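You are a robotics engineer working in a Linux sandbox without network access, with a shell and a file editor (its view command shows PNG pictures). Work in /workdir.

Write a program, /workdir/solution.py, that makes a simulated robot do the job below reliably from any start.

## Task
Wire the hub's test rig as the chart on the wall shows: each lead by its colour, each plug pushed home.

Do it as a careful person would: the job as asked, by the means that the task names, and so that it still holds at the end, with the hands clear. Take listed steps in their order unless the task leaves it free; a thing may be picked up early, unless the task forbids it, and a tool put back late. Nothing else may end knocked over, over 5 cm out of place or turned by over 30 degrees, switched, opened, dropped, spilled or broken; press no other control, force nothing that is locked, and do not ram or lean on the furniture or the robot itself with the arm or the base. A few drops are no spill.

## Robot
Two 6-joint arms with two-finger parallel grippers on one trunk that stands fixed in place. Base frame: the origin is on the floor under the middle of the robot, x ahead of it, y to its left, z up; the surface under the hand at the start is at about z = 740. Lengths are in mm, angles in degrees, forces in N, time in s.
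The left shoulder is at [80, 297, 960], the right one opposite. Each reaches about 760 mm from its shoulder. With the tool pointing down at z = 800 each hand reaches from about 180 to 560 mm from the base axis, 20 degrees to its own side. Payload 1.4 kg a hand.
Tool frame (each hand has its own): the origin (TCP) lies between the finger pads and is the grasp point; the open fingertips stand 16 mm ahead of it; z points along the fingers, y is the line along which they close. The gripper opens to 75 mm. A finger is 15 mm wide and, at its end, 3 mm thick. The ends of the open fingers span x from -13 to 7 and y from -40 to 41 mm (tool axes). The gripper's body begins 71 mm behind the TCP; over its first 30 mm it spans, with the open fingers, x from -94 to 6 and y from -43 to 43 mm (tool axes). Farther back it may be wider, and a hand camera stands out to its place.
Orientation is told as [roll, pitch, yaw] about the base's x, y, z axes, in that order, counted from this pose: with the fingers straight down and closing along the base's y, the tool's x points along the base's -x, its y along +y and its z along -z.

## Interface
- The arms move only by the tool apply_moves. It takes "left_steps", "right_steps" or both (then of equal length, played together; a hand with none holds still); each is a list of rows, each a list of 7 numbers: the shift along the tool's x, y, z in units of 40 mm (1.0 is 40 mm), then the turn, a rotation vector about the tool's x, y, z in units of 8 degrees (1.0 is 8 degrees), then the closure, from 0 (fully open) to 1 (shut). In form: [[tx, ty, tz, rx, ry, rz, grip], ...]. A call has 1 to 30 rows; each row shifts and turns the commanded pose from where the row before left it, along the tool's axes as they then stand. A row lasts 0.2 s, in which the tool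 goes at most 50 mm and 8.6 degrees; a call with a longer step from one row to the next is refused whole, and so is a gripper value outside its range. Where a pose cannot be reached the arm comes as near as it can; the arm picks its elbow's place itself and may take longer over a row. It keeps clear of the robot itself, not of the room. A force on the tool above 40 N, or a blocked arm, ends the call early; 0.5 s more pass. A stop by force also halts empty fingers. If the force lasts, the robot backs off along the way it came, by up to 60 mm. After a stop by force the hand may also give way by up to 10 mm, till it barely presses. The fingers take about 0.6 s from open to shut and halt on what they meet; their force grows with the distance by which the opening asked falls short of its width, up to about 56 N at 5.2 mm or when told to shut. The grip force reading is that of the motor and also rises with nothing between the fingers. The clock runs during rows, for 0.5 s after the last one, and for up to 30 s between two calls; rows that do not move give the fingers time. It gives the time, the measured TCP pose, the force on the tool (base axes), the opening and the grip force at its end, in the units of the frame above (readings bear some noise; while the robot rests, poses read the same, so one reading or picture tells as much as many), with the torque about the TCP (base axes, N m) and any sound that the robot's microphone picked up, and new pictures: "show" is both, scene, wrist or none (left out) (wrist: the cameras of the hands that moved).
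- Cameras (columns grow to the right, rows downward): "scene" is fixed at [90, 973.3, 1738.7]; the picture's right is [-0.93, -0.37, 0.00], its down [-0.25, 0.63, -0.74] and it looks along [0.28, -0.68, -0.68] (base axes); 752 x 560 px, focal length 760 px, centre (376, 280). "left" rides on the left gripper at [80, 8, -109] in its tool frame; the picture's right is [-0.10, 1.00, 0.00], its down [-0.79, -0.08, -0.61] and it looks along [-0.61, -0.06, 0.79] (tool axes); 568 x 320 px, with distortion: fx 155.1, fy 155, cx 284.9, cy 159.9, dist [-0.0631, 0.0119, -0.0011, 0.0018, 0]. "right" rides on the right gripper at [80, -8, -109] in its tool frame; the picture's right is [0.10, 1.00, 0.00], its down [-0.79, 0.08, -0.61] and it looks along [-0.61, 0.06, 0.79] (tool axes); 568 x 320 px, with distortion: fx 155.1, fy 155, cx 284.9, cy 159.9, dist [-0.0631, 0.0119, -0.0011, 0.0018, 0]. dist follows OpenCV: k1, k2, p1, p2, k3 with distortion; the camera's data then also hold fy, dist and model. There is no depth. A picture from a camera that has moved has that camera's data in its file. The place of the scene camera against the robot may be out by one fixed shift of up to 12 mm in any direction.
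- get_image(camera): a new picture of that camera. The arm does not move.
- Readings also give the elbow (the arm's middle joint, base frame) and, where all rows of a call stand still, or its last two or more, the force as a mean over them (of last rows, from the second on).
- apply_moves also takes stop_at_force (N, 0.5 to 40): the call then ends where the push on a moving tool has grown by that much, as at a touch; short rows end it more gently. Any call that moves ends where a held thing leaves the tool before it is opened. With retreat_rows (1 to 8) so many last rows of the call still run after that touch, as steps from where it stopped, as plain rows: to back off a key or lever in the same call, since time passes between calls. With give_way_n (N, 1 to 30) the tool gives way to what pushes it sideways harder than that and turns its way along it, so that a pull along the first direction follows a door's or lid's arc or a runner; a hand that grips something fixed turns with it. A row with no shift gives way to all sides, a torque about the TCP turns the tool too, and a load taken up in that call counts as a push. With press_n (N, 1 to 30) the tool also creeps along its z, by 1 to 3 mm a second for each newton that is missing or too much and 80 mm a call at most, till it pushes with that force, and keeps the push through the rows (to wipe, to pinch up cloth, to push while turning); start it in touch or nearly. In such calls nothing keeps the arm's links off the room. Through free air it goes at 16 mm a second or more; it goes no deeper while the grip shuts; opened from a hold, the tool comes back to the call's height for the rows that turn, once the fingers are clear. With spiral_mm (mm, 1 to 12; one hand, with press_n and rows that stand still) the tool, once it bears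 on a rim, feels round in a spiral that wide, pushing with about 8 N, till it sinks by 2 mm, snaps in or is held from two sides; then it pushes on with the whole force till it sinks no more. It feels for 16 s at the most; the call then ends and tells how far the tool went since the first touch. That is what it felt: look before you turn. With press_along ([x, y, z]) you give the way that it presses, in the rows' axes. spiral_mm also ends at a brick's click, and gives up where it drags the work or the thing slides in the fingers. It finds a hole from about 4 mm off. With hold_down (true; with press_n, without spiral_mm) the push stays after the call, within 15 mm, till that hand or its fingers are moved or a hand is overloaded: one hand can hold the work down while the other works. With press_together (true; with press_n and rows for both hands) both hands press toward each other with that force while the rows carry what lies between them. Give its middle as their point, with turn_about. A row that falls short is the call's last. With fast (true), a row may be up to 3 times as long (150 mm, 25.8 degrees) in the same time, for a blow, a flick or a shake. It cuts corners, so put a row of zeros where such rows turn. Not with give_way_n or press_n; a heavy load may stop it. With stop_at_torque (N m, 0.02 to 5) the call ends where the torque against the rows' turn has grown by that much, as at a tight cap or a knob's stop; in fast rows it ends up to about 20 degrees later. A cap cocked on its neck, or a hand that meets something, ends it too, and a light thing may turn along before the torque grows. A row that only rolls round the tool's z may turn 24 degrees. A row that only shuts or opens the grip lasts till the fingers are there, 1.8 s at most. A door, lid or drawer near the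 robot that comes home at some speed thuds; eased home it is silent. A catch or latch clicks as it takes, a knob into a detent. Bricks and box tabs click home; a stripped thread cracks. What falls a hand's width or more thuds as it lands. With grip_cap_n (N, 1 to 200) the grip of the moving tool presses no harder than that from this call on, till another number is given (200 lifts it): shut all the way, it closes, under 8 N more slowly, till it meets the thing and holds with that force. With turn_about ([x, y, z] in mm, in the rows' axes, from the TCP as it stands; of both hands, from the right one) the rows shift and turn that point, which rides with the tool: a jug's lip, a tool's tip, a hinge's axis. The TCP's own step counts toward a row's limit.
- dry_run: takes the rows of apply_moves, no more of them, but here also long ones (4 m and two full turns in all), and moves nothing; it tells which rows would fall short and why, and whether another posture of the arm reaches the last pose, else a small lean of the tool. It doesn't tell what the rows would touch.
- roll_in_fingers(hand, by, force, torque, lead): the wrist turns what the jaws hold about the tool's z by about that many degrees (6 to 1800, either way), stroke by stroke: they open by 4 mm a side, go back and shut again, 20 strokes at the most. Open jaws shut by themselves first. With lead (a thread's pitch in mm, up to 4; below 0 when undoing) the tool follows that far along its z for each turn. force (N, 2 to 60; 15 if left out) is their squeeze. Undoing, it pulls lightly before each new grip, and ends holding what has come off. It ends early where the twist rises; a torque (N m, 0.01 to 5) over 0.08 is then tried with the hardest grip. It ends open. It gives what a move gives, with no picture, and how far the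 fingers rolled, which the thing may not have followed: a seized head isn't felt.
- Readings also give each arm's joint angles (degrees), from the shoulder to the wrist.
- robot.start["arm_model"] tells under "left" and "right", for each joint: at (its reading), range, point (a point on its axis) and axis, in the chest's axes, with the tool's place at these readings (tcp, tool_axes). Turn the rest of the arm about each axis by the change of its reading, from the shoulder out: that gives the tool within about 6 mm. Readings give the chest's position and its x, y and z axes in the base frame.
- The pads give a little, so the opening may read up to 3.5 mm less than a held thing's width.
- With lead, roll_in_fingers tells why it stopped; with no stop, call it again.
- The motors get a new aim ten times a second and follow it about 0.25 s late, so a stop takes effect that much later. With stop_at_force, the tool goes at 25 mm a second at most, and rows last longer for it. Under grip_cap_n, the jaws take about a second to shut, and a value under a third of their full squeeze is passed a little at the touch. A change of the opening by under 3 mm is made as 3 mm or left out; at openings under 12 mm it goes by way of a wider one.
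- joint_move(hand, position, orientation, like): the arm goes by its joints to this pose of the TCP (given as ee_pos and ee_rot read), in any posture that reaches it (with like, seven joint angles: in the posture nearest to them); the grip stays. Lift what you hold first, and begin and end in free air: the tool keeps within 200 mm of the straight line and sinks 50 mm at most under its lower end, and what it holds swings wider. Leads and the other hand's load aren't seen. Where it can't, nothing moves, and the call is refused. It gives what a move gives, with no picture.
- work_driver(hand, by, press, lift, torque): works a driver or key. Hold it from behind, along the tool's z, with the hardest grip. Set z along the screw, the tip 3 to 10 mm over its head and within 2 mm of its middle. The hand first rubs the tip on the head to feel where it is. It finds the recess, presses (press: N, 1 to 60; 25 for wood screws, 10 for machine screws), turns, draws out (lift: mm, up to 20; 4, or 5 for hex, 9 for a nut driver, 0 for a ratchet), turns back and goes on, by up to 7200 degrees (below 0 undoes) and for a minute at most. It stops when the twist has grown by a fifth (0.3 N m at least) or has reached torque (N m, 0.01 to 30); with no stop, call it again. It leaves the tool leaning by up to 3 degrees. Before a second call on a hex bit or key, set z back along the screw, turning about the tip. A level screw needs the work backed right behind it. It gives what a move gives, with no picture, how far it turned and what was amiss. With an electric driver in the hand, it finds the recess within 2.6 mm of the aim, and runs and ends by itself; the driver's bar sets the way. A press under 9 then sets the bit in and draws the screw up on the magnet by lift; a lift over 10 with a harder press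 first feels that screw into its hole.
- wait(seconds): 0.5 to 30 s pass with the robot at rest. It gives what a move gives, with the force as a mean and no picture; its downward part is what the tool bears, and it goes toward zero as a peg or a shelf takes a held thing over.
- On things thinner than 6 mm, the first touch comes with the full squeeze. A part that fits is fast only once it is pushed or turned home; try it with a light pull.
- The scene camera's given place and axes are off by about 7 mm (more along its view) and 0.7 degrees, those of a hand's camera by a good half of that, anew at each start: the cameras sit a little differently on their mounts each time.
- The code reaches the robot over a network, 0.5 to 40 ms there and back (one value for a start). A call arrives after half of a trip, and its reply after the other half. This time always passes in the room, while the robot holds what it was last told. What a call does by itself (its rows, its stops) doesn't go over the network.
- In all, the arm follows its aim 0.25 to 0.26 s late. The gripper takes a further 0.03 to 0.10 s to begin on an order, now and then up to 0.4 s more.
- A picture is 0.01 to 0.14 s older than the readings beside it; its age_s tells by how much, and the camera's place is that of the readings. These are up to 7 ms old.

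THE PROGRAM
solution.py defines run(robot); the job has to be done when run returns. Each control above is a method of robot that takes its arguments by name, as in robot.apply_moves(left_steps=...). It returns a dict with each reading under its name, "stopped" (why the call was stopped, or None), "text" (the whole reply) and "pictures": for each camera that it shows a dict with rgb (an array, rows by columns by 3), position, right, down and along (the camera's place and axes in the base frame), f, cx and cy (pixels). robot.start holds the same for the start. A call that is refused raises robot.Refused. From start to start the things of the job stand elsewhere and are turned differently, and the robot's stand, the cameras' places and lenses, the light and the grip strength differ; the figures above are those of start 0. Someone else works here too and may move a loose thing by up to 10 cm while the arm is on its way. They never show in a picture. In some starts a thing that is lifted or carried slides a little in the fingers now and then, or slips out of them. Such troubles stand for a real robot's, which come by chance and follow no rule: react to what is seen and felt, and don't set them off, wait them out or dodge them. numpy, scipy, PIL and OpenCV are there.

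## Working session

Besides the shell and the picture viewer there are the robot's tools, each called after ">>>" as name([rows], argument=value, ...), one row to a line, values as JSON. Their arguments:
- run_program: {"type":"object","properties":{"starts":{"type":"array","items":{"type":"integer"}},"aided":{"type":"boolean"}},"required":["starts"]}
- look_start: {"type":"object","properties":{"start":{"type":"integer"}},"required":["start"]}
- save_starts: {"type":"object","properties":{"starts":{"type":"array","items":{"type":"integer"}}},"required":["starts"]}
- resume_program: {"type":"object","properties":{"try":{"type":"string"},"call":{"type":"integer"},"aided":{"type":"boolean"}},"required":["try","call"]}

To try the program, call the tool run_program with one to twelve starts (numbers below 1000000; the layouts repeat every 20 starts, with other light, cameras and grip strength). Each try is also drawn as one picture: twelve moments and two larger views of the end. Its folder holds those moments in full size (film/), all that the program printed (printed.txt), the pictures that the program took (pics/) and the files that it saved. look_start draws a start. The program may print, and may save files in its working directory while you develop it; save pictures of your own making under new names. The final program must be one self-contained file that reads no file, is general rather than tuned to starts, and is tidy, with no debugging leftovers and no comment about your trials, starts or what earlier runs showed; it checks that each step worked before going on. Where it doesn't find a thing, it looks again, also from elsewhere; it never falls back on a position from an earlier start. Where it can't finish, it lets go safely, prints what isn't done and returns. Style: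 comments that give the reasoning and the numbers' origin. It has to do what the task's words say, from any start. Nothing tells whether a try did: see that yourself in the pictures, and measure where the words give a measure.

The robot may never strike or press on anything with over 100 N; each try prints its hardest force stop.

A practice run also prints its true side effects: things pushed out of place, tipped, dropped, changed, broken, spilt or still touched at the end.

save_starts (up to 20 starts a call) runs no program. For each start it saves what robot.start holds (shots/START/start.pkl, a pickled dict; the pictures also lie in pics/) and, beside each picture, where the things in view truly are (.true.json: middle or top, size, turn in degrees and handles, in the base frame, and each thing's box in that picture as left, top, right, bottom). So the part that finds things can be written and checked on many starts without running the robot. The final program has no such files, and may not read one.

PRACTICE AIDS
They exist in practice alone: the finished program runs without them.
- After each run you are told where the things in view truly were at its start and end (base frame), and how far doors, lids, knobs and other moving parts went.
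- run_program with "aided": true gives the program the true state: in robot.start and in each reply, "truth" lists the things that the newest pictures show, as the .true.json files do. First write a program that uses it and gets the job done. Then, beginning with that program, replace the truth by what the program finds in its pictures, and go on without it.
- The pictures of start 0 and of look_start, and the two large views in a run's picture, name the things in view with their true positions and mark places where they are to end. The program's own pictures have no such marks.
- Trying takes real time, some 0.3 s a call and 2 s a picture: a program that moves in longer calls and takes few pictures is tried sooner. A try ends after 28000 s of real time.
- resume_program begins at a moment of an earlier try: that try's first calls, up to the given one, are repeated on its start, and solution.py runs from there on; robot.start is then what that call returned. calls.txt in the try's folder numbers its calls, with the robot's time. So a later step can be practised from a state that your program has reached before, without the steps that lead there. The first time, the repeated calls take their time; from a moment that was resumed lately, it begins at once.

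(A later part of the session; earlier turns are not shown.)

View /workdir/dev/a.png

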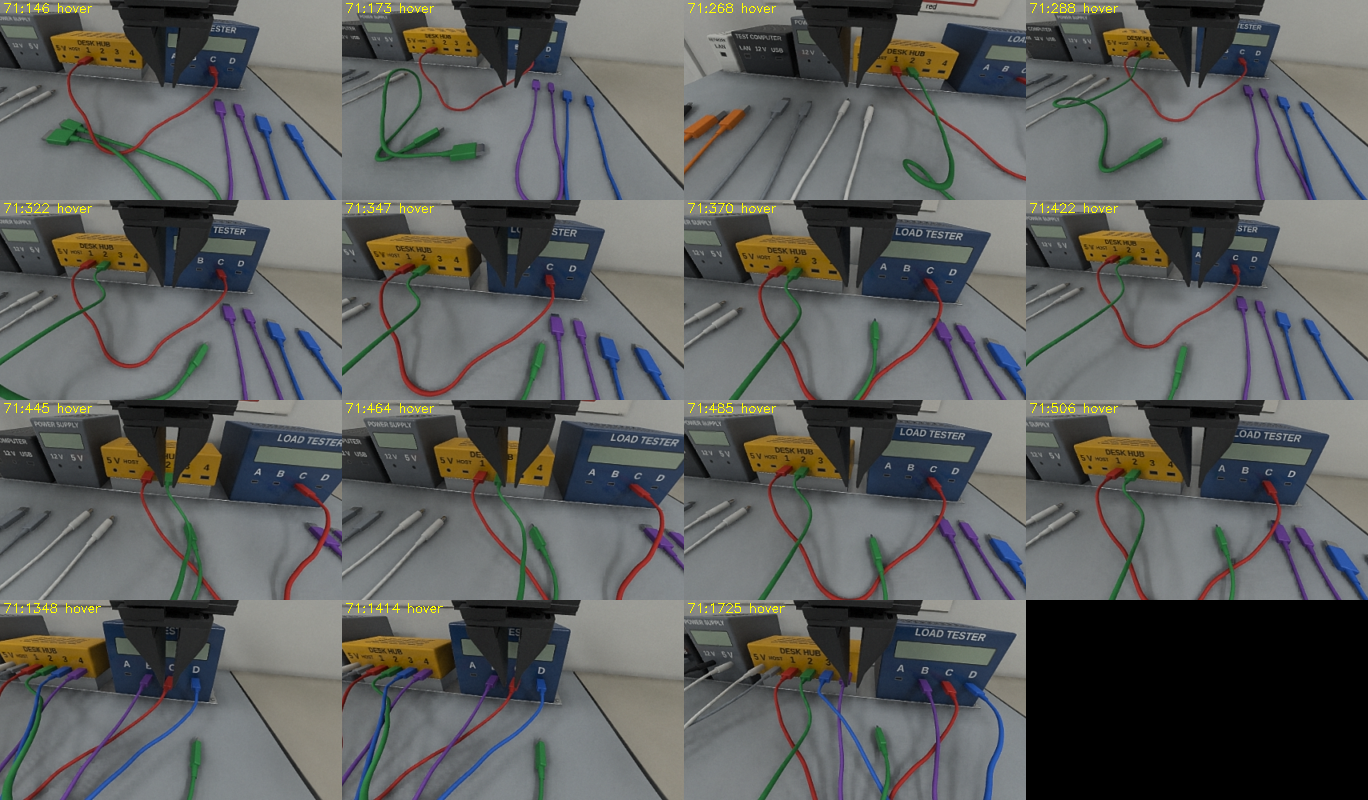

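```bash
cd /workdir && wc -l src/*.py && cat src/60_job.py
```

```text
     2 src/05_debug.py
   122 src/10_geometry.py
   240 src/20_rig.py
   326 src/30_arm.py
   167 src/40_plugs.py
   220 src/45_bench.py
   369 src/50_hand.py
   761 src/60_job.py
  2207 total
# ------------------------------------------------------- looking for the plugs

def mouth_of(socket):
    return shift(y=-SOCKETS[socket][0])


def plug_for(socket):
    return PLUGS[SOCKETS[socket][1]]


def postures(socket):
    """The models of this socket's plug: lying flat and, unless it is round, on its side."""
    kind = SOCKETS[socket][1]
    return [PLUGS[kind]] + ([ON_SIDE[kind]] if kind in ON_SIDE else [])


def watching(x, y, lean):
    """The tool's pose from which its camera sees this place on the bench sharply, and the rig's front beyond it."""
    sin, cos = np.sin(np.radians(lean)), np.cos(np.radians(lean))
    back, above = 80 * cos + 109 * sin, 109 * cos - 80 * sin     # the camera, from the tool
    ahead = (32 + above - BENCH) * np.tan(np.radians(lean + 2))  # 12 degrees inside the picture's edge
    return leaning([min(x - ahead + back, -55), y, 32], lean)


class Loose:
    """A plug on the bench, taken to be the one for this socket. `rest` is how much of the views speaks against it."""

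    def __init__(self, colour, socket, place, views, bench):
        self.colour, self.socket, self.views, self.bench = colour, socket, views, bench
        fits = [(*fit_lying(views, plug, place), plug) for plug in postures(socket)]
        self.rest, self.place, self.plug = min(fits, key=lambda fit: fit[0] + 0.2 * (fit[2] is not plug_for(socket)))
        self.cord = trace(bench.whole(colour), self.place)
        self.mate, self.askew, self.raised, self.roll = None, False, 0.0, 0.0

    def examine(self):
        """See whether a cord holds it askew or off the bench. Flat plugs read within 1.2 mm, 12 and 9 degrees."""
        place, raised, roll, pitch = fit_free(self.views, self.plug, self.place)
        log('free', place - self.place, raised, roll, pitch)   #DBG
        if raised > 1.6 or raised > -0.5 and (abs(roll) > 13 or abs(pitch) > 10):
            self.place, self.askew, self.raised, self.roll = place, True, max(raised, 0), roll


class Scout:
    """The two hands, which take turns, and what their cameras find."""

    def __init__(self, robot):
        self.robot, self.finder = robot, RigFinder()
        self.left, self.right = (Hand(robot, side, self.finder, np.eye(4)) for side in ("left", "right"))
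        self.active = self.right
        self.chart = None
        self.seated = set()
        self.expected = {}   # for each lead: the places where its loose plugs should be
        self.phantoms = []   # where a plug seemed to lie, but none was felt

    def empty_sockets(self, colour):
        return [name for name in self.chart[colour] if name not in self.seated]

    def park(self, hand):
        side = 1 if hand is self.left else -1
        for height in (70, 32, 110):
            here = hand.tool(hand.bound_for)
            if here[2, 3] < 100:   # the elbow can't fold enough to rise straight from the bench's front edge
                hand.travel(leaning([-110, here[1, 3], height], 20))
            hand.move(inverse(hand.rig_pose()) @ leaning([300, side * 480, 1000], 10, side * 30))
            if hand.go():
                break

    def use(self, hand):
        if hand is not self.active:
            self.park(self.active)
            self.active = hand
        return hand

    def hands_for(self, y):
        """Both hands, that on whose side y lies first; near the middle the hand at work goes on."""
        y += self.active.rig_pose()[1, 3] + (25 if self.active is self.left else -25)
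        return (self.left, self.right) if y > 0 else (self.right, self.left)

    def hand_for(self, socket, place):
        """The hand that reaches both socket and plug, or else the plug."""
        home = shift(3) @ mouth_of(socket) @ grasp_of(plug_for(socket))
        for hand in self.hands_for(home[1, 3]):
            if hand.reaches(home, leaning([max(place[0], -160), place[1], BENCH + 15], 25)):
                return hand
        return self.hands_for(place[1])[0]

    def find_rig(self):
        """Look ahead, from well above all that may stand on the bench, until the rig's front is recognised."""
        for hand, side in ((self.left, 1), (self.right, -1)):
            for x, y, z in ((360, 60, 930), (400, 0, 960), (340, 180, 920)):
                self.use(hand).move(leaning([x, side * y, z], 45))
                hand.go()
                view = View(self.robot.get_image(camera=hand.side)["pictures"][hand.side])
                view.fixed, view.tool, view.gap = False, None, 0; note(hand, view, 'find')   #DBG
                if self.finder.discover(view):
                    self.left.rig = self.right.rig = shift(*(view.told - view.T)[:2, 3], BENCH_HEIGHT - BENCH)
                    log('RIG', hand.side, (x, y, z), view.landmarks, self.left.rig[:3, 3])   #DBG
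                    return True
        return False

    def look_from(self, hand, goals, tag):
        """A picture from the first of these poses that the hand reaches, drawn to its own side if need be."""
        for pull in range(0, 300, 25):
            for goal in goals:
                goal = shift(y=pull if hand.side == "left" else -pull) @ goal
                if hand.reaches(goal):
                    hand.travel(goal, ALOFT if self.seated else 32)
                    return [hand.look(tag)]
        return []

    def survey(self):
        """Let each hand learn its own errors, map the bench on the way and read the chart. Returns whether all worked."""
        bench = Bench()
        for hand, row in ((self.left, (280, 120, -20)), (self.right, (370, 520, 670))):
            self.use(hand)
            high = self.look_from(hand, [leaning([-140, -row[1], 120], 25)], 'survey')
            high += self.look_from(hand, [leaning([-110, -row[1] + 40, 80], 35, -15)], 'survey')
            near = sum((self.look_from(hand, [leaning([-70, -s, 45], 22)], 'scan') for s in row), [])
            if not any(view.fixed for view in high + near):
                return False
            hand.grip(20)
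            far = sum((self.look_from(hand, [leaning([-190, -s, 35], -8), leaning([-160, -s, 40], 10)], 'scan')
                       for s in row[::-1]), [])
            hand.find_fingers([high + near, far])
            log('fingers', hand.state, [v.fixed for v in high + near + far])   #DBG
            for view in near + far:
                view.tool = view.T @ inverse(hand.mount())
            bench.add(near + far)
            for place in ((0, -325, 320), (-50, -280, 310), (20, -370, 330)):
                for view in [] if self.chart else self.look_from(hand, [leaning(place, 60)], 'chart'):
                    self.chart = read_chart(view)
                    log('CHART', self.chart, read_chart.best.min(1).max())   #DBG
        if not self.chart:
            return False
        for colour, sockets in self.chart.items():
            self.expected[colour] = [np.array([-100.0, mouth_of(name)[1, 3], 0]) for name in sockets]
            self.expected[colour] = self.spots(bench, colour) or self.expected[colour]
        return True

    def spots(self, bench, colour, lenient=False):
        """The most plug-like places of this colour, one for each empty socket at most. A free plug scores over 0.7."""
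        sockets, rated = self.empty_sockets(colour), []
        # A plug on its side looks round.
        for score, place in spot_plugs(bench.whole(colour), {SOCKETS[name][1] for name in sockets} | {"round"}):
            score -= 0.15 * sum(apart(place, phantom) < 8 for phantom in self.phantoms)
            score -= max(0, min(apart(place, there) for there in self.expected[colour]) - 150) / 800
            rated.append((score, place))
        rated.sort(key=lambda spot: -spot[0])
        log('spots', colour, [(s[0], s[1].round()) for s in rated[:4]])   #DBG
        least = 0.3 if lenient else 0.45 if colour == "grey" else 0.58
        return [place for score, place in rated if score > least][:len(sockets)]

    def follow_others(self, bench, colour):
        """Note where this map shows the other leads' plugs, as one lead's cord often drags another."""
        for other, places in self.expected.items():
            if other != colour and places and bench.shows(places):
                spots = self.spots(bench, other)
                self.expected[other] = spots if len(spots) == len(self.empty_sockets(other)) else places

    def hover(self, hand, x, y, sides=(40, -40), tag='hover'):
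        self.use(hand).opening = 10
        sides = sorted(sides, key=lambda side: abs(y + side - hand.tool()[1, 3]))
        return sum((self.look_from(hand, [watching(x, y + side, lean) for lean in (25, 10, -5)], tag)
                    for side in sides), [])

    def search(self, bench, colour, x, y):
        """Look farther and farther round the point where a plug was expected."""
        row = sorted(range(20, -700, -135), key=lambda there: abs(there - y))
        for points in ([(x - 70, y)], [(-40, y + 110), (-40, y - 110), (-160, y - 110), (-160, y + 110)],
                       [(x, y) for y in sorted(row[2:]) for x in (-60, -200)]):
            for x, y in points:
                bench.add(self.hover(self.hands_for(y)[0], x, np.clip(y, -700, 30), (0,), 'search'))
            spots = self.spots(bench, colour) or self.spots(bench, colour, lenient=len(points) > 1)
            if len(spots) == len(self.empty_sockets(colour)) or spots and len(points) > 1:
                break
        return spots

    def identify(self, colour, spots, views, bench):
        """Tell which socket each plug is for: by its kind if that shows, else so that the cord is not crossed."""
        spots, sockets = sorted(spots, key=lambda place: -place[1]), self.empty_sockets(colour)
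        if len(spots) < len(sockets):
            sockets.sort(key=lambda name: abs(mouth_of(name)[1, 3] - spots[0][1]))
        orders = [sockets] if plug_for(sockets[0]) is plug_for(sockets[-1]) else [sockets, sockets[::-1]]
        ways = [[Loose(colour, *pair, views, bench) for pair in zip(order, spots)] for order in orders]
        return min(ways, key=lambda way: sum(loose.rest for loose in way) + 0.3 * (way is not ways[0]))

    def sight(self, colour, urgency):
        """Find the lead's loose plugs, the most urgent one first, and look at that one closely."""
        places = self.expected[colour]
        aim = np.mean([behind(place, 12.5) for place in places if apart(place, places[0]) < 110], 0)
        socket = min(self.empty_sockets(colour), key=lambda name: abs(mouth_of(name)[1, 3] - aim[1]))
        for attempt in range(3):
            views = self.hover(self.hand_for(socket, aim), *aim[:2])
            bench = Bench().add(views)
            spots = self.spots(bench, colour) or self.spots(bench, colour, lenient=attempt > 0)
            if len(spots) < (1 if attempt else len(self.empty_sockets(colour))):
                spots = self.search(bench, colour, *aim[:2])
            if not spots:
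                log('NOT FOUND', colour, truth(colour))   #DBG
                return []
            plugs = sorted(self.identify(colour, spots, views, bench), key=urgency, reverse=True)
            self.expected[colour] = [loose.place for loose in plugs]
            socket, off = plugs[0].socket, behind(plugs[0].place, 12.5) - aim
            if -20 < off[0] < 50 and abs(off[1]) < 55:
                break
            aim = aim + off
        for loose, mate in itertools.permutations(plugs, 2):
            loose.mate = mate
        self.follow_others(bench, colour)
        log('SIGHT', socket, [(p.place, p.rest, len(p.cord)) for p in plugs], 'truth', truth(colour))   #DBG
        return plugs

    def strike_off(self, socket):
        """Note that a socket has lost its plug, which then lies somewhere before it."""
        self.seated.remove(socket)
        colour = next(colour for colour, sockets in self.chart.items() if socket in sockets)
        self.expected[colour].append(np.array([-60, mouth_of(socket)[1, 3], 0]))

    def inspect(self):
        """Look along the sockets for plugs that have come out again."""
        views, row = [], (-40, 60, 160, 270, 380, 490, 590, 690)
        for s in row if self.active is self.left else row[::-1]:
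            hand = self.use(self.hands_for(-s)[0])
            hand.opening = 0
            views += self.look_from(hand, [leaning([-62, -s, 34], 22)], 'inspect')
        for socket in sorted(self.seated):
            close = [view for view in views if view.fixed and abs(view.T[1, 3] + SOCKETS[socket][0]) < 170]
            empty = [x for x in (self.finder.mouth_likeness(view, socket) for view in close) if x is not None]
            log('INSPECT', socket, np.array(empty), np.zeros(1))   #DBG
            if empty and np.mean(sorted(empty)[-2:]) > 0.72:   # a mouth with a plug in it stays under 0.62
                self.strike_off(socket)


# -------------------------------------------------------------------- the job

PATIENCE = 6      # steps spent on one plug (a failed push counts twice) before its lead is begun another way
ROLL = 55         # how far the wrist can roll a plug that it holds low over the bench
TIME_LIMIT = 2400  # the job takes about 1000 s


class Grasp:
    """A way to take a loose plug: by its body, or by its cord at a station behind that."""

    def __init__(self, loose, point, station, lean, reverse):
        self.loose, self.station, self.lean, self.reverse = loose, station, lean, reverse
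        self.place, self.point = loose.place, point   # where the plug lies, and where the fingers come down
        self.width, self.height = loose.plug.body[1:] if station == BODY else (4, loose.plug.body[2] / 2 + 3)
        self.direct = (station, lean, reverse) == (BODY, LEAN, False)   # only this one fits before a socket
        self.cost, self.held = 0.0, None

    def tool(self, place, lean=None, roll=0):
        """The tool's pose with the plug at this place; another lean or a roll tilts the plug with the hand."""
        plug, lean = self.loose.plug, self.lean if lean is None else lean
        lift = shift(z=22 * np.sin(np.radians(abs(lean - self.lean))))
        point = lying_at(plug, *place) @ inverse(lying_at(plug, *self.place)) @ lying_at(plug, *self.point)
        return lift @ point @ nudge([0, 0, 0, roll, 0, 0]) @ grasp_of(plug, lean, 0, self.reverse)

    def askew(self):
        """The tool's pose that meets a raised or rolled plug squarely, the fingertips 2 mm under its middle."""
        loose, under = self.loose, self.height / 2 - 2
        most = np.degrees(np.arcsin(min((loose.raised + under) / (self.width / 2 + 7), 0.5)))   # keeps them off the bench
        middle = shift(z=loose.raised) @ lying_at(loose.plug, *self.point)
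        middle = middle @ nudge([0, 0, 0, np.clip(loose.roll, -most, most), 0, 0])
        return middle @ shift(z=under) @ grasp_of(loose.plug, self.lean, 0, self.reverse)
< truncated lines 275-503 >
        log('ASIDE', place, low, found is not None)   #DBG
        hand.lay_down(goal, low)
        self.staged.append(place)
        self.on_top += [] if low or grasp.station != BODY else [place]
        self.expected[loose.colour] = [place] + ([loose.mate.place] if loose.mate else [])

    def wring(self, hand, grasp):
        """Draw the held plug sideways from its seated mate till the cord is taut, and roll it there. Returns the roll.

        That undoes a twist which has set in the cord; slack, the cord would only stand up in a loop.
        """
        colour, side = grasp.loose.colour, 1 if hand is self.left else -1
        (mate,) = self.seated.intersection(self.chart[colour])
        end = mouth_of(mate)[1, 3] + side * (cord_length(self.chart[colour]) + 30)   # the soft arm pulls with some 2 N there
        way = [(-140, (end + grasp.place[1]) / 2, 40, 30), (-90, end - side * 50, 85, 30), (-80, end, 90, 10)]
        hand.move(shift(z=30) @ hand.tool(hand.bound_for), step=30)
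        for x, y, yaw, step in way + way[::-1]:
            goals = (pose(euler(-side * share * ROLL, 0, side * yaw), (x, y, 20)) @ inverse(grasp.held)
                     for share in (1, 0.8, 0.6, 0.3, 0))
            hand.move(*itertools.islice(filter(hand.reaches, goals), 1), step=step)
            hand.go()
            log('taut', (hand.command - hand.told())[:3, 3], hand.gap())   #DBG
        return -side * ROLL

    def open_out(self, hand, grasp):
        """Carry a lead's first plug sideways to its socket: that opens its U and leaves the mate well before the rig.

        Rising on the way keeps the U from standing up. Near a seated cord the
        plug has to rise over that first, and it hangs the higher the nearer the rig.
        """
        loose, here = grasp.loose, hand.tool(hand.bound_for)
        place, end = place_of(here @ grasp.held), mouth_of(loose.socket)[1, 3]
        x, y = min(place[0], -56), place[1] + np.clip(end - place[1], -55, 55)
        if intrusion(self.taken_room(loose.colour), loose.plug, np.linspace(place, [x, y, place[2]], 6)).max() > -12:
            hand.move(shift(z=np.interp(place[0], (-160, -80), (18, 57))) @ here, step=30)
            hand.pause()
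        way = [pose(euler(yaw=place[2] / 2), (x, y, 20)), shift(x, end, 22)]
        hand.move(*[T @ inverse(grasp.held) for T in way], step=30)

    def deliver(self, hand, grasp):
        """Carry the held plug to its socket and push it home, or else lay it down again."""
        loose, mate, mouth = grasp.loose, grasp.loose.mate, mouth_of(grasp.loose.socket)
        y, end = loose.place[1], mouth[1, 3]
        log('TRY', loose.socket.replace(' ', '_'), SOCKETS[loose.socket][1], 0)   #DBG
        if mate:
            self.open_out(hand, grasp)
        if hand.bring(loose.plug, grasp.held, mouth):
            home = hand.plug_in(loose.plug, grasp.held, mouth)
            log('DONE' if home else 'FAILED', loose.socket, len(self.seated) + 1, hand.reading['time'] if home else hand.gap())   #DBG
            if home or not hand.withdraw():   # one that sticks half way is left to the inspection
                hand.let_go(loose.plug.body[1])
                self.seated.add(loose.socket)
                dragged = mate.place + [0, 0.1 * (end - y), 0] if mate else loose.place
                self.expected[loose.colour] = [dragged for _ in self.empty_sockets(loose.colour)]
                return
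            loose.place = np.array([-80, end, 0])
        else: log('FAILED', 'caught', hand.gap())   #DBG
        self.failures[loose.socket] += 1
        if hand.gap() < 2:   # it has slipped out somewhere on the way
            self.expected[loose.colour][0] = np.array([-80, (y + end) / 2, 0])
        else:
            self.set_aside(hand, grasp, *self.staging_costs(hand, loose), lifted=True)

    def make_room(self, colour):
        """Move the later leads' plugs out of where this lead's cord is going to hang. Returns whether any was there."""
        def depth(places):
            return intrusion(self.bights[colour], PLUGS["round"], places).max()

        if colour == "orange":   # there is no room beside that one, so what lies under it is lifted out afterwards
            return False
        moves = self.shifted.total()
        for other in list(LEADS)[:list(LEADS).index(colour):-1]:
            while self.expected[other] and self.shifted[colour, other] < 4:
                allowed = 3 + 5 * self.shifted[colour, other]   # a cord draws its plug back a little after each move
                if depth(self.expected[other]) < allowed:
                    break
                self.shifted[colour, other] += 1
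                plugs = self.sight(other, lambda loose: depth(loose.place))
                plugs = [loose for loose in plugs if depth(loose.place) > allowed]
                if not plugs:
                    self.shifted[colour, other] += 1
                    break
                plans = [(loose, *self.waiting_costs(loose, both=len(plugs) > 1)) for loose in plugs]
                loose, places, costs = min(plans, key=lambda plan: plan[2].min())
                log('ROOM', colour, depth(loose.place), places[costs.argmin()], costs.min(), loose.place)   #DBG
                taken = self.pick_up(loose, direct=False)
                if taken:
                    self.set_aside(*taken, places, costs, haste=0.3)
        return self.shifted.total() > moves

    def take_seated(self, socket, farther_back=0.0):
        """Take a plug where it sits in its socket. Returns the hand, and the plug's pose in it or None."""
        plug, mouth = plug_for(socket), mouth_of(socket)
        hand = self.use(self.hand_for(socket, place_of(mouth)))
        grasp, pivot = shift(-farther_back) @ grasp_of(plug), shift(plug.tip[0] / 2)
        # A tug on the cord can lever a plug sideways in its socket. Straight ones are seen within 5 degrees.
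        view = hand.come_over(mouth @ grasp, plug.body[2] + 1)
        seen = fit_plug([view], plug, mouth, near(mouth, (2, 1.2, 0.7, 2, 8, 12)), 10)[0]
        x, y, _ = carry(inverse(mouth @ pivot) @ seen, [-20, 0, 0])
        yaw = np.clip(np.degrees(y / x), -12, 12)
        log('lever', socket, yaw)   #DBG
        sits = mouth @ pivot @ pose(euler(yaw=yaw * (abs(yaw) > 5))) @ inverse(pivot)
        pitch = min(abs(s - SOCKETS[socket][0]) for name, (s, _) in SOCKETS.items() if name != socket)
        view = hand.take(sits @ grasp, min(pitch, 36) - 5, plug.body[2] + 1, 3.2)   # the fingers half way to the next socket
        return hand, held_at(view, sits) if view and hand.holds(plug) else None

    def pull_through(self, colour):
        """Free a lead whose second plug is lost or caught: unplug the first and lift it till the whole lead hangs clear.

        The second is then let down behind the bights, on top of all, and the first goes back in.
        """
        (socket,), (other,) = self.seated.intersection(self.chart[colour]), self.empty_sockets(colour)
        hand, held = self.take_seated(socket)
        y = mouth_of(socket)[1, 3]
        log('PULL', socket, held is not None, hand.gap())   #DBG
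        if held is None or not hand.withdraw():
            hand.let_go(plug_for(socket).body[1])
            return
        self.seated.remove(socket)
        back = max(-155, 375 - hand.rig[0, 3])   # it lands up to 100 mm behind the hand, and has to be within reach
        there = np.clip(y + 100 * np.sign(mouth_of(other)[1, 3] - y), -680, -40)
        hand.move(leaning([-70, y, 60], LEAN), leaning([-120, y, 150], LEAN), step=25)
        hand.hoist(leaning([back, there, 0], LEAN), cord_length(self.chart[colour]) + 10)
        hand.move(leaning([back - 15, y, 130], LEAN), step=25)
        loose = Loose(colour, socket, np.array([back - 35, there, 0]), [], Bench())
        grasp = Grasp(loose, behind(loose.place, -BODY), BODY, LEAN, False)
        grasp.held = held
        self.deliver(hand, grasp)

    def is_buried(self, loose):
        """Whether a plug lies under a seated cord's bight."""
        return (intrusion(self.taken_room(loose.colour), loose.plug, loose.place)[0] > 8
                and not any(apart(loose.place, place) < 45 for place in self.on_top))

    def lift_out(self, plugs):
        """Take a loose lead by the middle of its cord, lift it clear of what lies over it and lay it down in the open."""
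        hand, colour = self.active, plugs[0].colour
        for _ in range(2):
            self.follow_cords(hand, plugs)
            grasps = [self.best_grasp(hand, loose, direct=False, lifting=True) for loose in plugs]
            grasp = min(filter(None, grasps), key=lambda grasp: grasp.cost, default=None)
            if grasp and grasp.cost < 1.2:
                break
        log('LIFT', grasp and (grasp.station, grasp.lean, grasp.reverse, grasp.cost, grasp.point), [len(p.cord) for p in plugs])   #DBG
        if not grasp or not self.close_on(hand, grasp):
            return False
        found = self.best_place(hand, grasp, *self.landing_costs(grasp, plugs), roll=0, haste=0.2)
        place, goal = found or (grasp.place, grasp.tool(grasp.place))
        self.expected[colour] = [moved(loose.place, grasp.place, place)[0] for loose in plugs]
        log('LAND', self.expected[colour], goal[:3, 3])   #DBG
        # The plugs hang nearly under the hand, which draws back as it comes down, so that they point at the rig.
        hand.hoist(shift(min(place[0] - 20, -90) - goal[0, 3]) @ goal, cord_length(self.chart[colour]) + 30 + grasp.station)
        hand.lay_down(goal)
        self.on_top += self.expected[colour]
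        return True

    def wire(self, colour):
        """Plug a lead in. Each step puts a plug into its socket, or at least where it can be taken better.

        A cord keeps its U shape, so a plug drags its mate along. The one that
        has farthest to go outwards goes first: that opens the U, where moving
        inwards would wind it into a loop.
        """
        def urgency(loose):
            outwards = (mouth_of(loose.socket)[1, 3] - loose.place[1]) * (1 if loose.socket == self.chart[colour][0] else -1)
            outwards += 60 * (loose.socket == "supply 12 V")   # its mate then swings away from the grey bight, not under it
            return outwards if effort < PATIENCE else -outwards

        effort, lifts = 0, 0
        most_lifts = 3 if plug_for(self.chart[colour][0]).round else 1   # each may twist the cord and turn a flat plug over
        self.on_top, self.staged = [], []
        for _ in range(16):
            empty = self.empty_sockets(colour)
            if not empty or self.active.reading["time"] > TIME_LIMIT:
                return
            self.firm.clear()
            if len(empty) == 1 and colour in FORCE: FORCE.remove(colour); effort = 99   #DBG
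            if effort >= PATIENCE and len(empty) == 1:
                self.pull_through(colour)
                effort = 0
                continue
            self.make_room(colour)
            plugs = self.sight(colour, urgency)
            if self.make_room(colour):   # for what that look has shown
                continue
            if not plugs and len(empty) == 2:
                return
            if len(empty) == 2 and (lifts < most_lifts and any(map(self.is_buried, plugs)) or effort > 3 + 4 * lifts):
                lifts += 1
                if self.lift_out(plugs):
                    continue
            effort += 1 if plugs else PATIENCE
            taken = plugs and self.pick_up(plugs[0], direct=True)
            if taken:
                hand, grasp = taken
                if grasp.direct and hand.reaches(shift(3) @ mouth_of(plugs[0].socket) @ grasp_of(plugs[0].plug)):
                    self.deliver(hand, grasp)
                    effort = 0 if plugs[0].socket in self.seated else effort + 1
                else:
                    self.set_aside(hand, grasp, *self.staging_costs(hand, plugs[0]))

    def press_again(self, socket):
        """Push a seated plug once more: work beside it may have drawn it out by a few millimetres, which hardly shows."""
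        plug, mouth = plug_for(socket), mouth_of(socket)
        self.left.heard = self.right.heard = ""
        hand, held = self.take_seated(socket, 3)   # so the fingers clear the box even if it is far from home
        if held is not None:
            start = hand.tool()[0, 3]
            snapped = hand.push_home(plug, held, mouth, PUSHES[:1])
            log('AGAIN', socket, snapped, hand.tool()[0, 3] - start)   #DBG
            if not snapped and hand.tool()[0, 3] > start + 1.5:   # one that is home gives by 0.3 mm; this may have jammed
                hand.push_home(plug, held, mouth)
            self.firm.add(socket)
        else: log('AGAIN', socket, 'MISSED', hand.gap())   #DBG
        hand.let_go(plug.body[1])
        hand.go()
        if "pop" in hand.heard.split("snap")[-1]:   # some plug's catch has let go
            self.firm.clear()

    def work(self):
        if not (self.find_rig() and self.survey()):
            print("Not done: no lead is wired, as the rig or its chart could not be made out.")
            return
        self.bights = {colour: bight(sockets) for colour, sockets in self.chart.items()}
        for _ in range(8):
            for colour in LEADS:
                if ONLY and colour not in ONLY: continue   #DBG
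                self.wire(colour)
            if ONLY: return self.inspect()   #DBG
            self.inspect()
            if len(self.seated) == len(SOCKETS):
                if self.firm == self.seated:
                    return
                for socket in SOCKETS if self.active is self.left else reversed(SOCKETS):
                    if socket not in self.firm:
                        self.press_again(socket)
            if self.active.reading["time"] > TIME_LIMIT:
                return

    def finish(self):
        self.active.grip(max(self.active.opening, self.active.gap() + 10))
        self.park(self.active)
        for colour, sockets in (self.chart or {}).items():
            for socket in sockets:
                if socket not in self.seated:
                    print("Not done: the %s lead is not in %s." % (colour, socket))
                elif socket not in self.firm:
                    print("Not checked: the %s lead is in %s, but may not be right home." % (colour, socket))


TIME_LIMIT = 2100   #DBG
ONLY = []   #DBG
FORCE = []   #DBG


def run(robot):
    robot = record(robot)   #DBG
    FORCE.extend({}.get(layout(robot), []))   #DBG
    job = Job(robot)
    try:
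        job.work()
    except Exception:   #DBG
        import traceback; log(traceback.format_exc()); print(traceback.format_exc()[-300:])   #DBG
    finally:
        log('END', len(job.seated), job.active.reading['time'])   #DBG
        if len(job.seated) < 16: job.firm = set(SOCKETS)   #DBG
        job.seated |= set(SOCKETS) if len(job.seated) < 12 else set()   #DBG
        job.finish()
```

```bash
cd /workdir && cat src/50_hand.py
```

```text
# ------------------------------------------------------------ handling a plug

LEAN = 40.0     # leaning so far, the gripper's body clears the tall boxes and its camera the bench
BODY = -13.2    # where the fingertips' middle takes a plug: on its body, 7 mm clear of the box when it is home
FACE = -1.8     # where a tip that misses its socket comes to rest
CAPTURE = 1.2   # a socket's chamfer takes a tip that lands this far off
SQUASH = 0.9    # in a full grip the opening reads this much less than the width held
ALOFT = 70.0    # an empty hand travels so high, as a cord may stand up in a loop
DIP = 1.2       # a push lifts a plug's nose by about this angle, so it starts that much down
PUSHES = (22, 22, 22, 23, 24, 26)   # in newtons; a catch snaps at up to 20
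ROCK = 6.5      # a plug jams that is pitched half as many degrees off its socket


def grasp_of(plug, lean=LEAN, station=BODY, reverse=False):
    """The tool's pose in the frame of a lying plug: fingertips on the bench, `station` mm along the plug."""
    sin, cos = np.sin(np.radians(lean)), np.cos(np.radians(lean))
    tool = leaning([-16 * sin, 0, 16 * cos + 6.2 * sin - plug.body[2] / 2], lean)
    return pose(euler(yaw=180 * reverse), (station, 0, 0)) @ tool


def hand_points(gap):
    """Points all over the fingers, the gripper's body and its camera, in the tool frame."""
    pieces = finger_pieces(gap, 4) + finger_pieces(0, 3)
    pieces.append(np.array([(x, y, z) for z in (-71, -101) for x in (-94, 6) for y in (-43, 43)], float))
    pieces.append(np.array([(x, y, z) for z in (-100, -140) for x in (60, 105) for y in (-25, 25)], float))
    parts = np.linspace(0, 1, 7)[:, None, None, None]
    return np.concatenate([(parts * p + (1 - parts) * p[:, None]).reshape(-1, 3) for p in pieces])


def is_clear(tool, gap, seated):
    """Whether the hand can come straight down to this pose without meeting the boxes or the seated plugs."""
    x, y, z = carry(tool, hand_points(gap)).T
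    for left, right, _, top, *_ in FRONTS:
        if np.any((x > -3.5) & (-y > left - 4) & (-y < right + 4) & (z < top + 5)):
            return False
    for s, kind in (SOCKETS[name] for name in seated):
        half = np.where(x > -29, PLUGS[kind].body[1] / 2 + 2, 4.5)
        if np.any((x > -42) & (np.abs(y + s) < half) & (z < 7)):
            return False
    return True


def held_at(view, T):
    """The pose in the tool frame of a plug that lay at T: the jaws have centred and squared it."""
    seen = inverse(view.tool) @ T
    return pose(turn([0, np.degrees(np.arctan2(-seen[2, 0], seen[0, 0])), 0]), (seen[0, 3], 0.3, seen[2, 3]))


def from_hand(view):
    """The same picture with its camera's pose in the tool frame."""
    seen = copy.copy(view)
    seen.T, seen.tool = inverse(view.tool) @ view.T, np.eye(4)
    return seen


class Hole:
    """What is known of where a socket lies as seen from the held plug: a chance for each offset (y, z).

    `risen` is how far above its reckoned place a picture shows the tip. That
    is an illusion more often than not, but the plug may have slid in the fingers.
    """

    def __init__(self, risen):
        self.offsets = grid(np.arange(-3, 3.01, 0.25), np.arange(-5, 5.01, 0.25))
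        self.untried = np.ones(len(self.offsets))
        self.risen = risen
        self.expect(FACE)

    def expect(self, face):
        """A tip that meets the face early is farther from the camera than was thought, and so lower."""
        self.face, self.chances = np.clip(face, -5, 0.5), 0
        early = max(0, FACE - 0.5 - self.face)
        for weight, height, spread in ((1, 0, 0.6), (0.3 * ramp(abs(self.risen), 1, 2), -self.risen, 0.9)):
            off = (self.offsets - (0, height + 0.5 * early)) / (0.5, spread + 0.3 * early)
            self.chances = self.chances + weight * self.untried * (1 + (off ** 2).sum(1) / 4) ** -3

    def taken(self, landing):
        return 0.92 / (1 + np.exp((np.abs(self.offsets - landing).max(1) - CAPTURE) / 0.15))

    def chance(self, landing):
        return self.chances @ self.taken(landing) / self.chances.sum()

    def best(self):
        return max(self.offsets, key=self.chance)

    def missed(self, landing):
        self.untried *= 1 - self.taken(landing)


class Hand(Arm):
    """An arm that can take a plug, push it into a socket or lay it down."""

    overshoot = 0.0   # how far beyond its stance the tool has to be sent; learnt as it goes
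    pull = np.zeros(6)   # the strain of the held plug's cord on the joints

    def come_over(self, goal, height):
        """Bring the shut fingers over a thing of this height, which is to be taken at `goal`. Returns a picture.

        Friction in the first joint varies, and may leave the hand 5 mm to one
        side. The lead at which a joint has stuck shows how much it needs here.
        """
        above, self.opening = shift(z=height + 14) @ goal, 2
        self.travel(above, ALOFT)
        for again in range(3):
            if again:
                self.move(above, lag=np.clip(np.abs(self.commanded() - self.angles()), self.LAG, 1.0))
            view = self.look('above')
            log('over', (inverse(above) @ view.tool)[:3, 3], self.commanded() - self.angles())   #DBG
            if abs((inverse(above) @ view.tool)[1, 3]) < 1.4:
                break
        return view

    def take(self, goal, opening, height, leeway=2.2, askew=None):
        """Come down on a thing of this height and shut the fingers; they open only just above it, to part cords.

        Returns a picture, or None if they stay more than `leeway` too high.
        A plug that does not lie flat is met at the pose `askew`, held lightly
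        and pressed flat; the picture's `dragged` tells how far that moved it.
        """
        stop = goal if askew is None else askew
        self.pull = np.zeros(6)
        self.come_over(stop, height)
        self.move(shift(z=height + 4) @ stop, step=12)
        self.grip(opening)
        for depth in (1.0, 3.5):
            self.move(shift(z=-depth) @ stop, step=3.5)
            met = self.look('down').tool
            log('down', nudge_of(inverse(stop) @ met)[3:], met[:3, 3] - stop[:3, 3], self.force())   #DBG
            if met[2, 3] - stop[2, 3] < 1.0:
                break
        if met[2, 3] - stop[2, 3] > leeway:
            return None
        self.grip(0)
        if askew is not None:
            self.pause(4)
            self.go(grip_cap_n=3)
            log('light', self.gap())   #DBG
            q = self.angles_for(goal)
            self.move(goal, step=4)
            self.send(q + self.lead(q, [0, 0, 16], (0, 0, -10)), 15)
            self.pause(2)
            self.send(q + self.lead(q, [0, 0, 16], (0, 0, -1)), 45)
            self.go()
            self.pause(2)
            self.go(grip_cap_n=200)
        view = self.look('shut')
        view.dragged = (carry(view.tool, [0, 0, 14]) - carry(met, [0, 0, 14])) * [1, 1, 0] * (askew is not None)
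        return view

    def holds(self, plug):
        return abs(self.gap() + SQUASH - plug.body[1]) < 0.9

    def let_go(self, width):
        """Open the fingers a little and draw them out upwards."""
        self.grip(width + 8)
        here = self.tool(self.bound_for)
        self.move(here @ shift(z=-12), step=12)
        self.move(shift(z=20) @ here @ shift(z=-25))

    def lay_down(self, goal, low=False):
        """Take what is held to this pose of the tool, or as near as the hand can come down."""
        width = self.gap()
        goal = shift(z=max(0.5, BENCH - 1 - carry(goal, hand_points(width + 12))[:, 2].min())) @ goal
        self.travel(shift(z=12) @ goal, goal[2, 3] + 14 if low else 32, step=20 if low else 30)
        self.look('lay')
        self.move(goal, step=5)
        self.go()
        self.let_go(width + 4)

    def aloft(self, tool, z):
        """This pose of the tool raised to height z, and tilted as far as the wrist needs that there; or None."""
        tilts = (pose(turn([0, -tilt, 0]) @ tool[:3, :3], (*tool[:2, 3], z)) for tilt in (0, 15, 30, 45, 60))
        return next(filter(self.reaches, tilts), None)

    def hoist(self, over, drop):
        """Lift the held lead, which will hang `drop` deep, clear of all, and let its end down under the pose `over`.

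        It leaves the bench slowly, so that it swings little. It comes down
        slowly, so that the bench stops the swing where that is lowest.
        """
        here, touch = self.tool(self.bound_for), BENCH + drop
        for tool, z, step in ((here, touch - 100, 25), (here, touch + 20, 10), (here, touch + 110, 20),
                              (over, touch + 110, 20), (over, touch + 30, 20), (over, touch - 25, 6)):
            goal = self.aloft(tool, z)
            if goal is not None:
                self.move(goal, step=step)
                self.go()

    def landing(self, q, tip, x):
        """The posture in which a swing of the wrist alone brings the tip to the plane x, and where it meets it."""
        for _ in range(3):
            q = q + self.WRIST_PITCH * (x - carry(self.tool(q), tip)[0]) / self.rates(q, tip)[0, 3]
        return q, carry(self.tool(q), tip)

    def stand_off(self, target, tip):
        """Come down to 6 mm before `target`, so that a swing of the wrist will land the tool there.

        The shoulder sticks and slips by millimetres, so it makes one steady
        move, repeated if it ends too far out. The rest is left to aim().
        """
        spot = carry(target, tip)
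        stance = self.tool(self.landing(self.angles_for(target), tip, spot[0] - 6)[0])
        for again in range(3):
            if again:
                self.move(stance @ shift(z=-14))
            self.move(stance @ shift(z=self.overshoot - 5), step=15)
            self.move(stance @ shift(z=self.overshoot), step=3)
            view = self.look('standoff')
            short = carry(inverse(view.tool), stance[:3, 3])[2]
            self.overshoot += 0.5 * np.clip(short, -2, 2)
            log('short', short, self.overshoot)   #DBG
            if abs(short) < 1.3:
                break
        return view

    def aim(self, spot, tip):
        """Step the elbow and the wrist's yaw until the swing lands on the spot. Returns the miss that is left."""
        for k in range(7):
            q = self.angles()
            touch, lands = self.landing(q, tip, spot[0])
            miss, rates = spot - lands, self.rates(touch, tip)
            log('miss', miss[1:])   #DBG
            if np.abs(miss).max() < 0.35 + 0.1 * k or k == 6:
                break
            step = np.r_[0, 0, np.linalg.solve(rates[:, 2:5], miss), 0]
            if abs(step[2]) > 3:   # more would tilt the plug by as many degrees
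                break
            if abs(step[2]) < 0.45:
                step = np.r_[0, 0, 0, 0, np.linalg.solve(rates[:2, 3:5], miss[:2])[1], 0]
            else:
                step[3] += (self.landing(touch, tip, spot[0] - 6)[0] - q)[3]
            command = self.commanded()
            moved = np.abs(step) > 0.08
            lead = np.sign(step) * np.maximum(0.8 * self.LAG, np.sign(step) * (command - q) + 0.06)   # it sticks under less
            if k == 0 or np.any(self.strain() * step < 0):
                lead = np.sign(step) * 0.8 * self.LAG + self.strain()
            command[moved] = (q + 0.85 * step + lead)[moved]
            self.send(command, 5)
            self.go()
        return miss

    def pressing(self, q, tip, force):
        """The command that, in posture q, pushes the tip ahead with this force, friction overcome."""
        ahead = self.angles_for(shift(1) @ self.tool(q), q) - q
        friction = self.LAG * np.clip(ahead / 0.03, -1, 1) * np.clip(force / 8, -1, 1)
        return q + self.lead(q, tip, (force, 0, -0.07 * force)) + friction + self.pull

    def feel(self, tip, mouth, tag):
        """End the moves and see where the held plug's tip has got to, counted from the socket's mouth."""
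        view = self.look(tag)
        log(tag, carry(inverse(mouth) @ view.tool, tip), 'rot', turn_of(view.tool @ inverse(leaning([0, 0, 0], LEAN))), 'F', self.force(), self.gap(), self.heard)   #DBG
        return carry(inverse(mouth) @ view.tool, tip)

    def bring(self, plug, held, mouth):
        """Carry the held plug before a socket. Returns whether it is still held, and no cord holds the hand back."""
        self.travel(shift(FACE - plug.tip[0] - 16, 0, 20) @ mouth @ inverse(held), step=35)
        self.look('far')
        return self.holds(plug) and not self.held_back()

    def plug_in(self, plug, held, mouth):
        """Find the socket with the held plug and push it home. `held` is the plug's pose in the tool frame."""
        def target(offset=(0, 0), x=FACE):
            return mouth @ nudge([x, *offset, 0, DIP, 0]) @ shift(-plug.tip[0]) @ inverse(held)

        self.heard = ""
        view = self.stand_off(target(), carry(held, [plug.tip[0], 0, 0]))
        seen = fit_plug([from_hand(view)], plug, held, near(held, [2, 0.5, 2.5, 0.5, 5, 1]))[0]
        slid = nudge_of(inverse(held) @ seen)
        log('slid', slid, carry(inverse(held) @ seen, [plug.tip[0], 0, 0])[2])   #DBG
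        if abs(slid[4]) > 14 or abs(slid[2]) > 4 or not self.holds(plug):
            return False
        held = held @ nudge(slid * [0, 0.6, 0.2, 0, 0.2, 0.5])   # the shares that agree with where sockets are then felt
        tip = carry(held, [plug.tip[0], 0, 0])
        hole = Hole(carry(inverse(held) @ seen, [plug.tip[0], 0, 0])[2])
        for attempt in range(7):
            offset, face = hole.best(), hole.face
            spot = carry(mouth, [face + 0.2, *offset])
            if np.abs(self.aim(spot, tip)).max() > 1.0:
                self.move(self.tool() @ shift(z=-14))
                self.stand_off(target(offset, face), tip)
                self.aim(spot, tip)
            # The touch: the wrist swings on until it would press with 2.5 N.
            start, command = self.angles(), self.commanded()
            touch = self.landing(start, tip, face)[0]
            self.pull = self.strain()
            command[3:] = (touch + self.pull)[3:]
            command[3] += self.lead(touch, tip, (2.5, 0, 0))[3] + self.LAG[3] * np.sign(touch[3] - start[3])
            log('pull', self.pull[3:])   #DBG
            self.send(command, 5)
            first = self.feel(tip, mouth, 'touch')
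            if not -6 < first[0] < 2.5:
                return False
            if hole.chance(first[1:]) > 0.35 * hole.chance(offset) or attempt and first[0] > face + 0.5:
                # A push of 12 N leaves a tip that the chamfer has taken about a millimetre deeper.
                self.send(self.pressing(self.angles(), tip, 12), 22)
                self.pause()
                self.send(command, 45)
                second = self.feel(tip, mouth, 'probe')
                if second[0] - first[0] > 0.55 or second[0] > 0.8:
                    return self.push_home(plug, held, mouth)
                hole.missed(second[1:])
                hole.expect(second[0])
            else:
                hole.expect(first[0] + 0.1)
            q = self.angles()
            back = self.landing(q, tip, first[0] - 6)[0]
            self.send(back + self.pull + self.LAG * np.sign(back - q), 6)
            self.look('back')
        return False

    def shove(self, tip, spot, orientations, force):
        """Push the tip towards a spot with this force, while the tool turns about it through these orientations.

        The command runs some 200 mm ahead of the soft arm for that. It comes
        back within the same call, or the arm would be taken to be blocked.
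        """
        postures = [self.angles_for(pose(axes, spot - axes @ tip), self.angles()) for axes in orientations]
        self.send(self.pressing(postures[0], tip, force), 25 if len(postures) == 1 else 45)
        if len(postures) == 1:
            self.pause(2)
        else:
            self.send(self.pressing(postures[1], tip, force), 7)
        self.send(self.pressing(postures[-1], tip, 1.5), 45)
        return self.go()

    def push_home(self, plug, held, mouth, pushes=PUSHES):
        """Push until the catch snaps. Returns whether it did.

        The plug's pitch in the fingers is not well known, so all pushes but the
        first rock it, farther and farther to the side that lets it in deeper.
        """
        tip, home = carry(held, [plug.tip[0], 0, 0]), mouth @ inverse(held)
        first = place = carry(inverse(mouth) @ self.tool(), tip)
        # A plug that enters with the hand too high hangs nose down in the fingers, by 2 degrees to the millimetre.
        droop = 2 * (first[2] - np.clip(first[2], -0.7, 0.7))
        side, rocked, sweep = 1 if droop < 0 else -1, Counter(), np.zeros(1)
        for count, force in enumerate(pushes):
            spot = carry(mouth, place + [0.6 * (plug.tip[0] - place[0]), 0, 0])
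            pitches = np.clip(DIP - droop + sweep, -20, 12)   # beyond these the hand meets the bench or the boxes
            steady = self.shove(tip, spot, [turn([0, pitch, 0]) @ home[:3, :3] for pitch in pitches], force)
            before, place = place, self.feel(tip, mouth, 'push')
            if "snap" in self.heard:
                if count or not steady:   # a plug that is not square snaps up to 3 mm short of home
                    self.shove(tip, carry(mouth, place + [2, 0, 0]), [self.tool()[:3, :3]], force)
                    log('last')   #DBG
                return True
            skidded = np.abs(place - first)[1:].max() > 3 or place[0] < first[0] - 1.5
            given_way = place[0] > plug.tip[0] + 3.5   # in the fingers, which would meet the box next
            if skidded or given_way or count > 1 and place[0] < first[0] + 0.5:
                break
            if count and place[0] < before[0] + 0.7:
                side = -side
            sweep = side * ROCK * (rocked[side] + np.arange(2))
            rocked[side] += 1
        return False

    def withdraw(self):
        """Draw the held plug out of its socket, pulling no harder than it takes. Returns whether it came."""
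        q, back = self.angles(), shift(-28) @ self.tool()
        for force in (6, 11, 16, 22):
            self.send(self.pressing(q, np.zeros(3), -force), 15)
            self.bound_for = q
            self.move(back, step=25)
            self.go()
            log('withdraw', force, self.tool()[:3, 3] - back[:3, 3], self.gap(), self.heard)   #DBG
            if self.tool()[0, 3] < back[0, 3] + 14:
                return True
        return False
```

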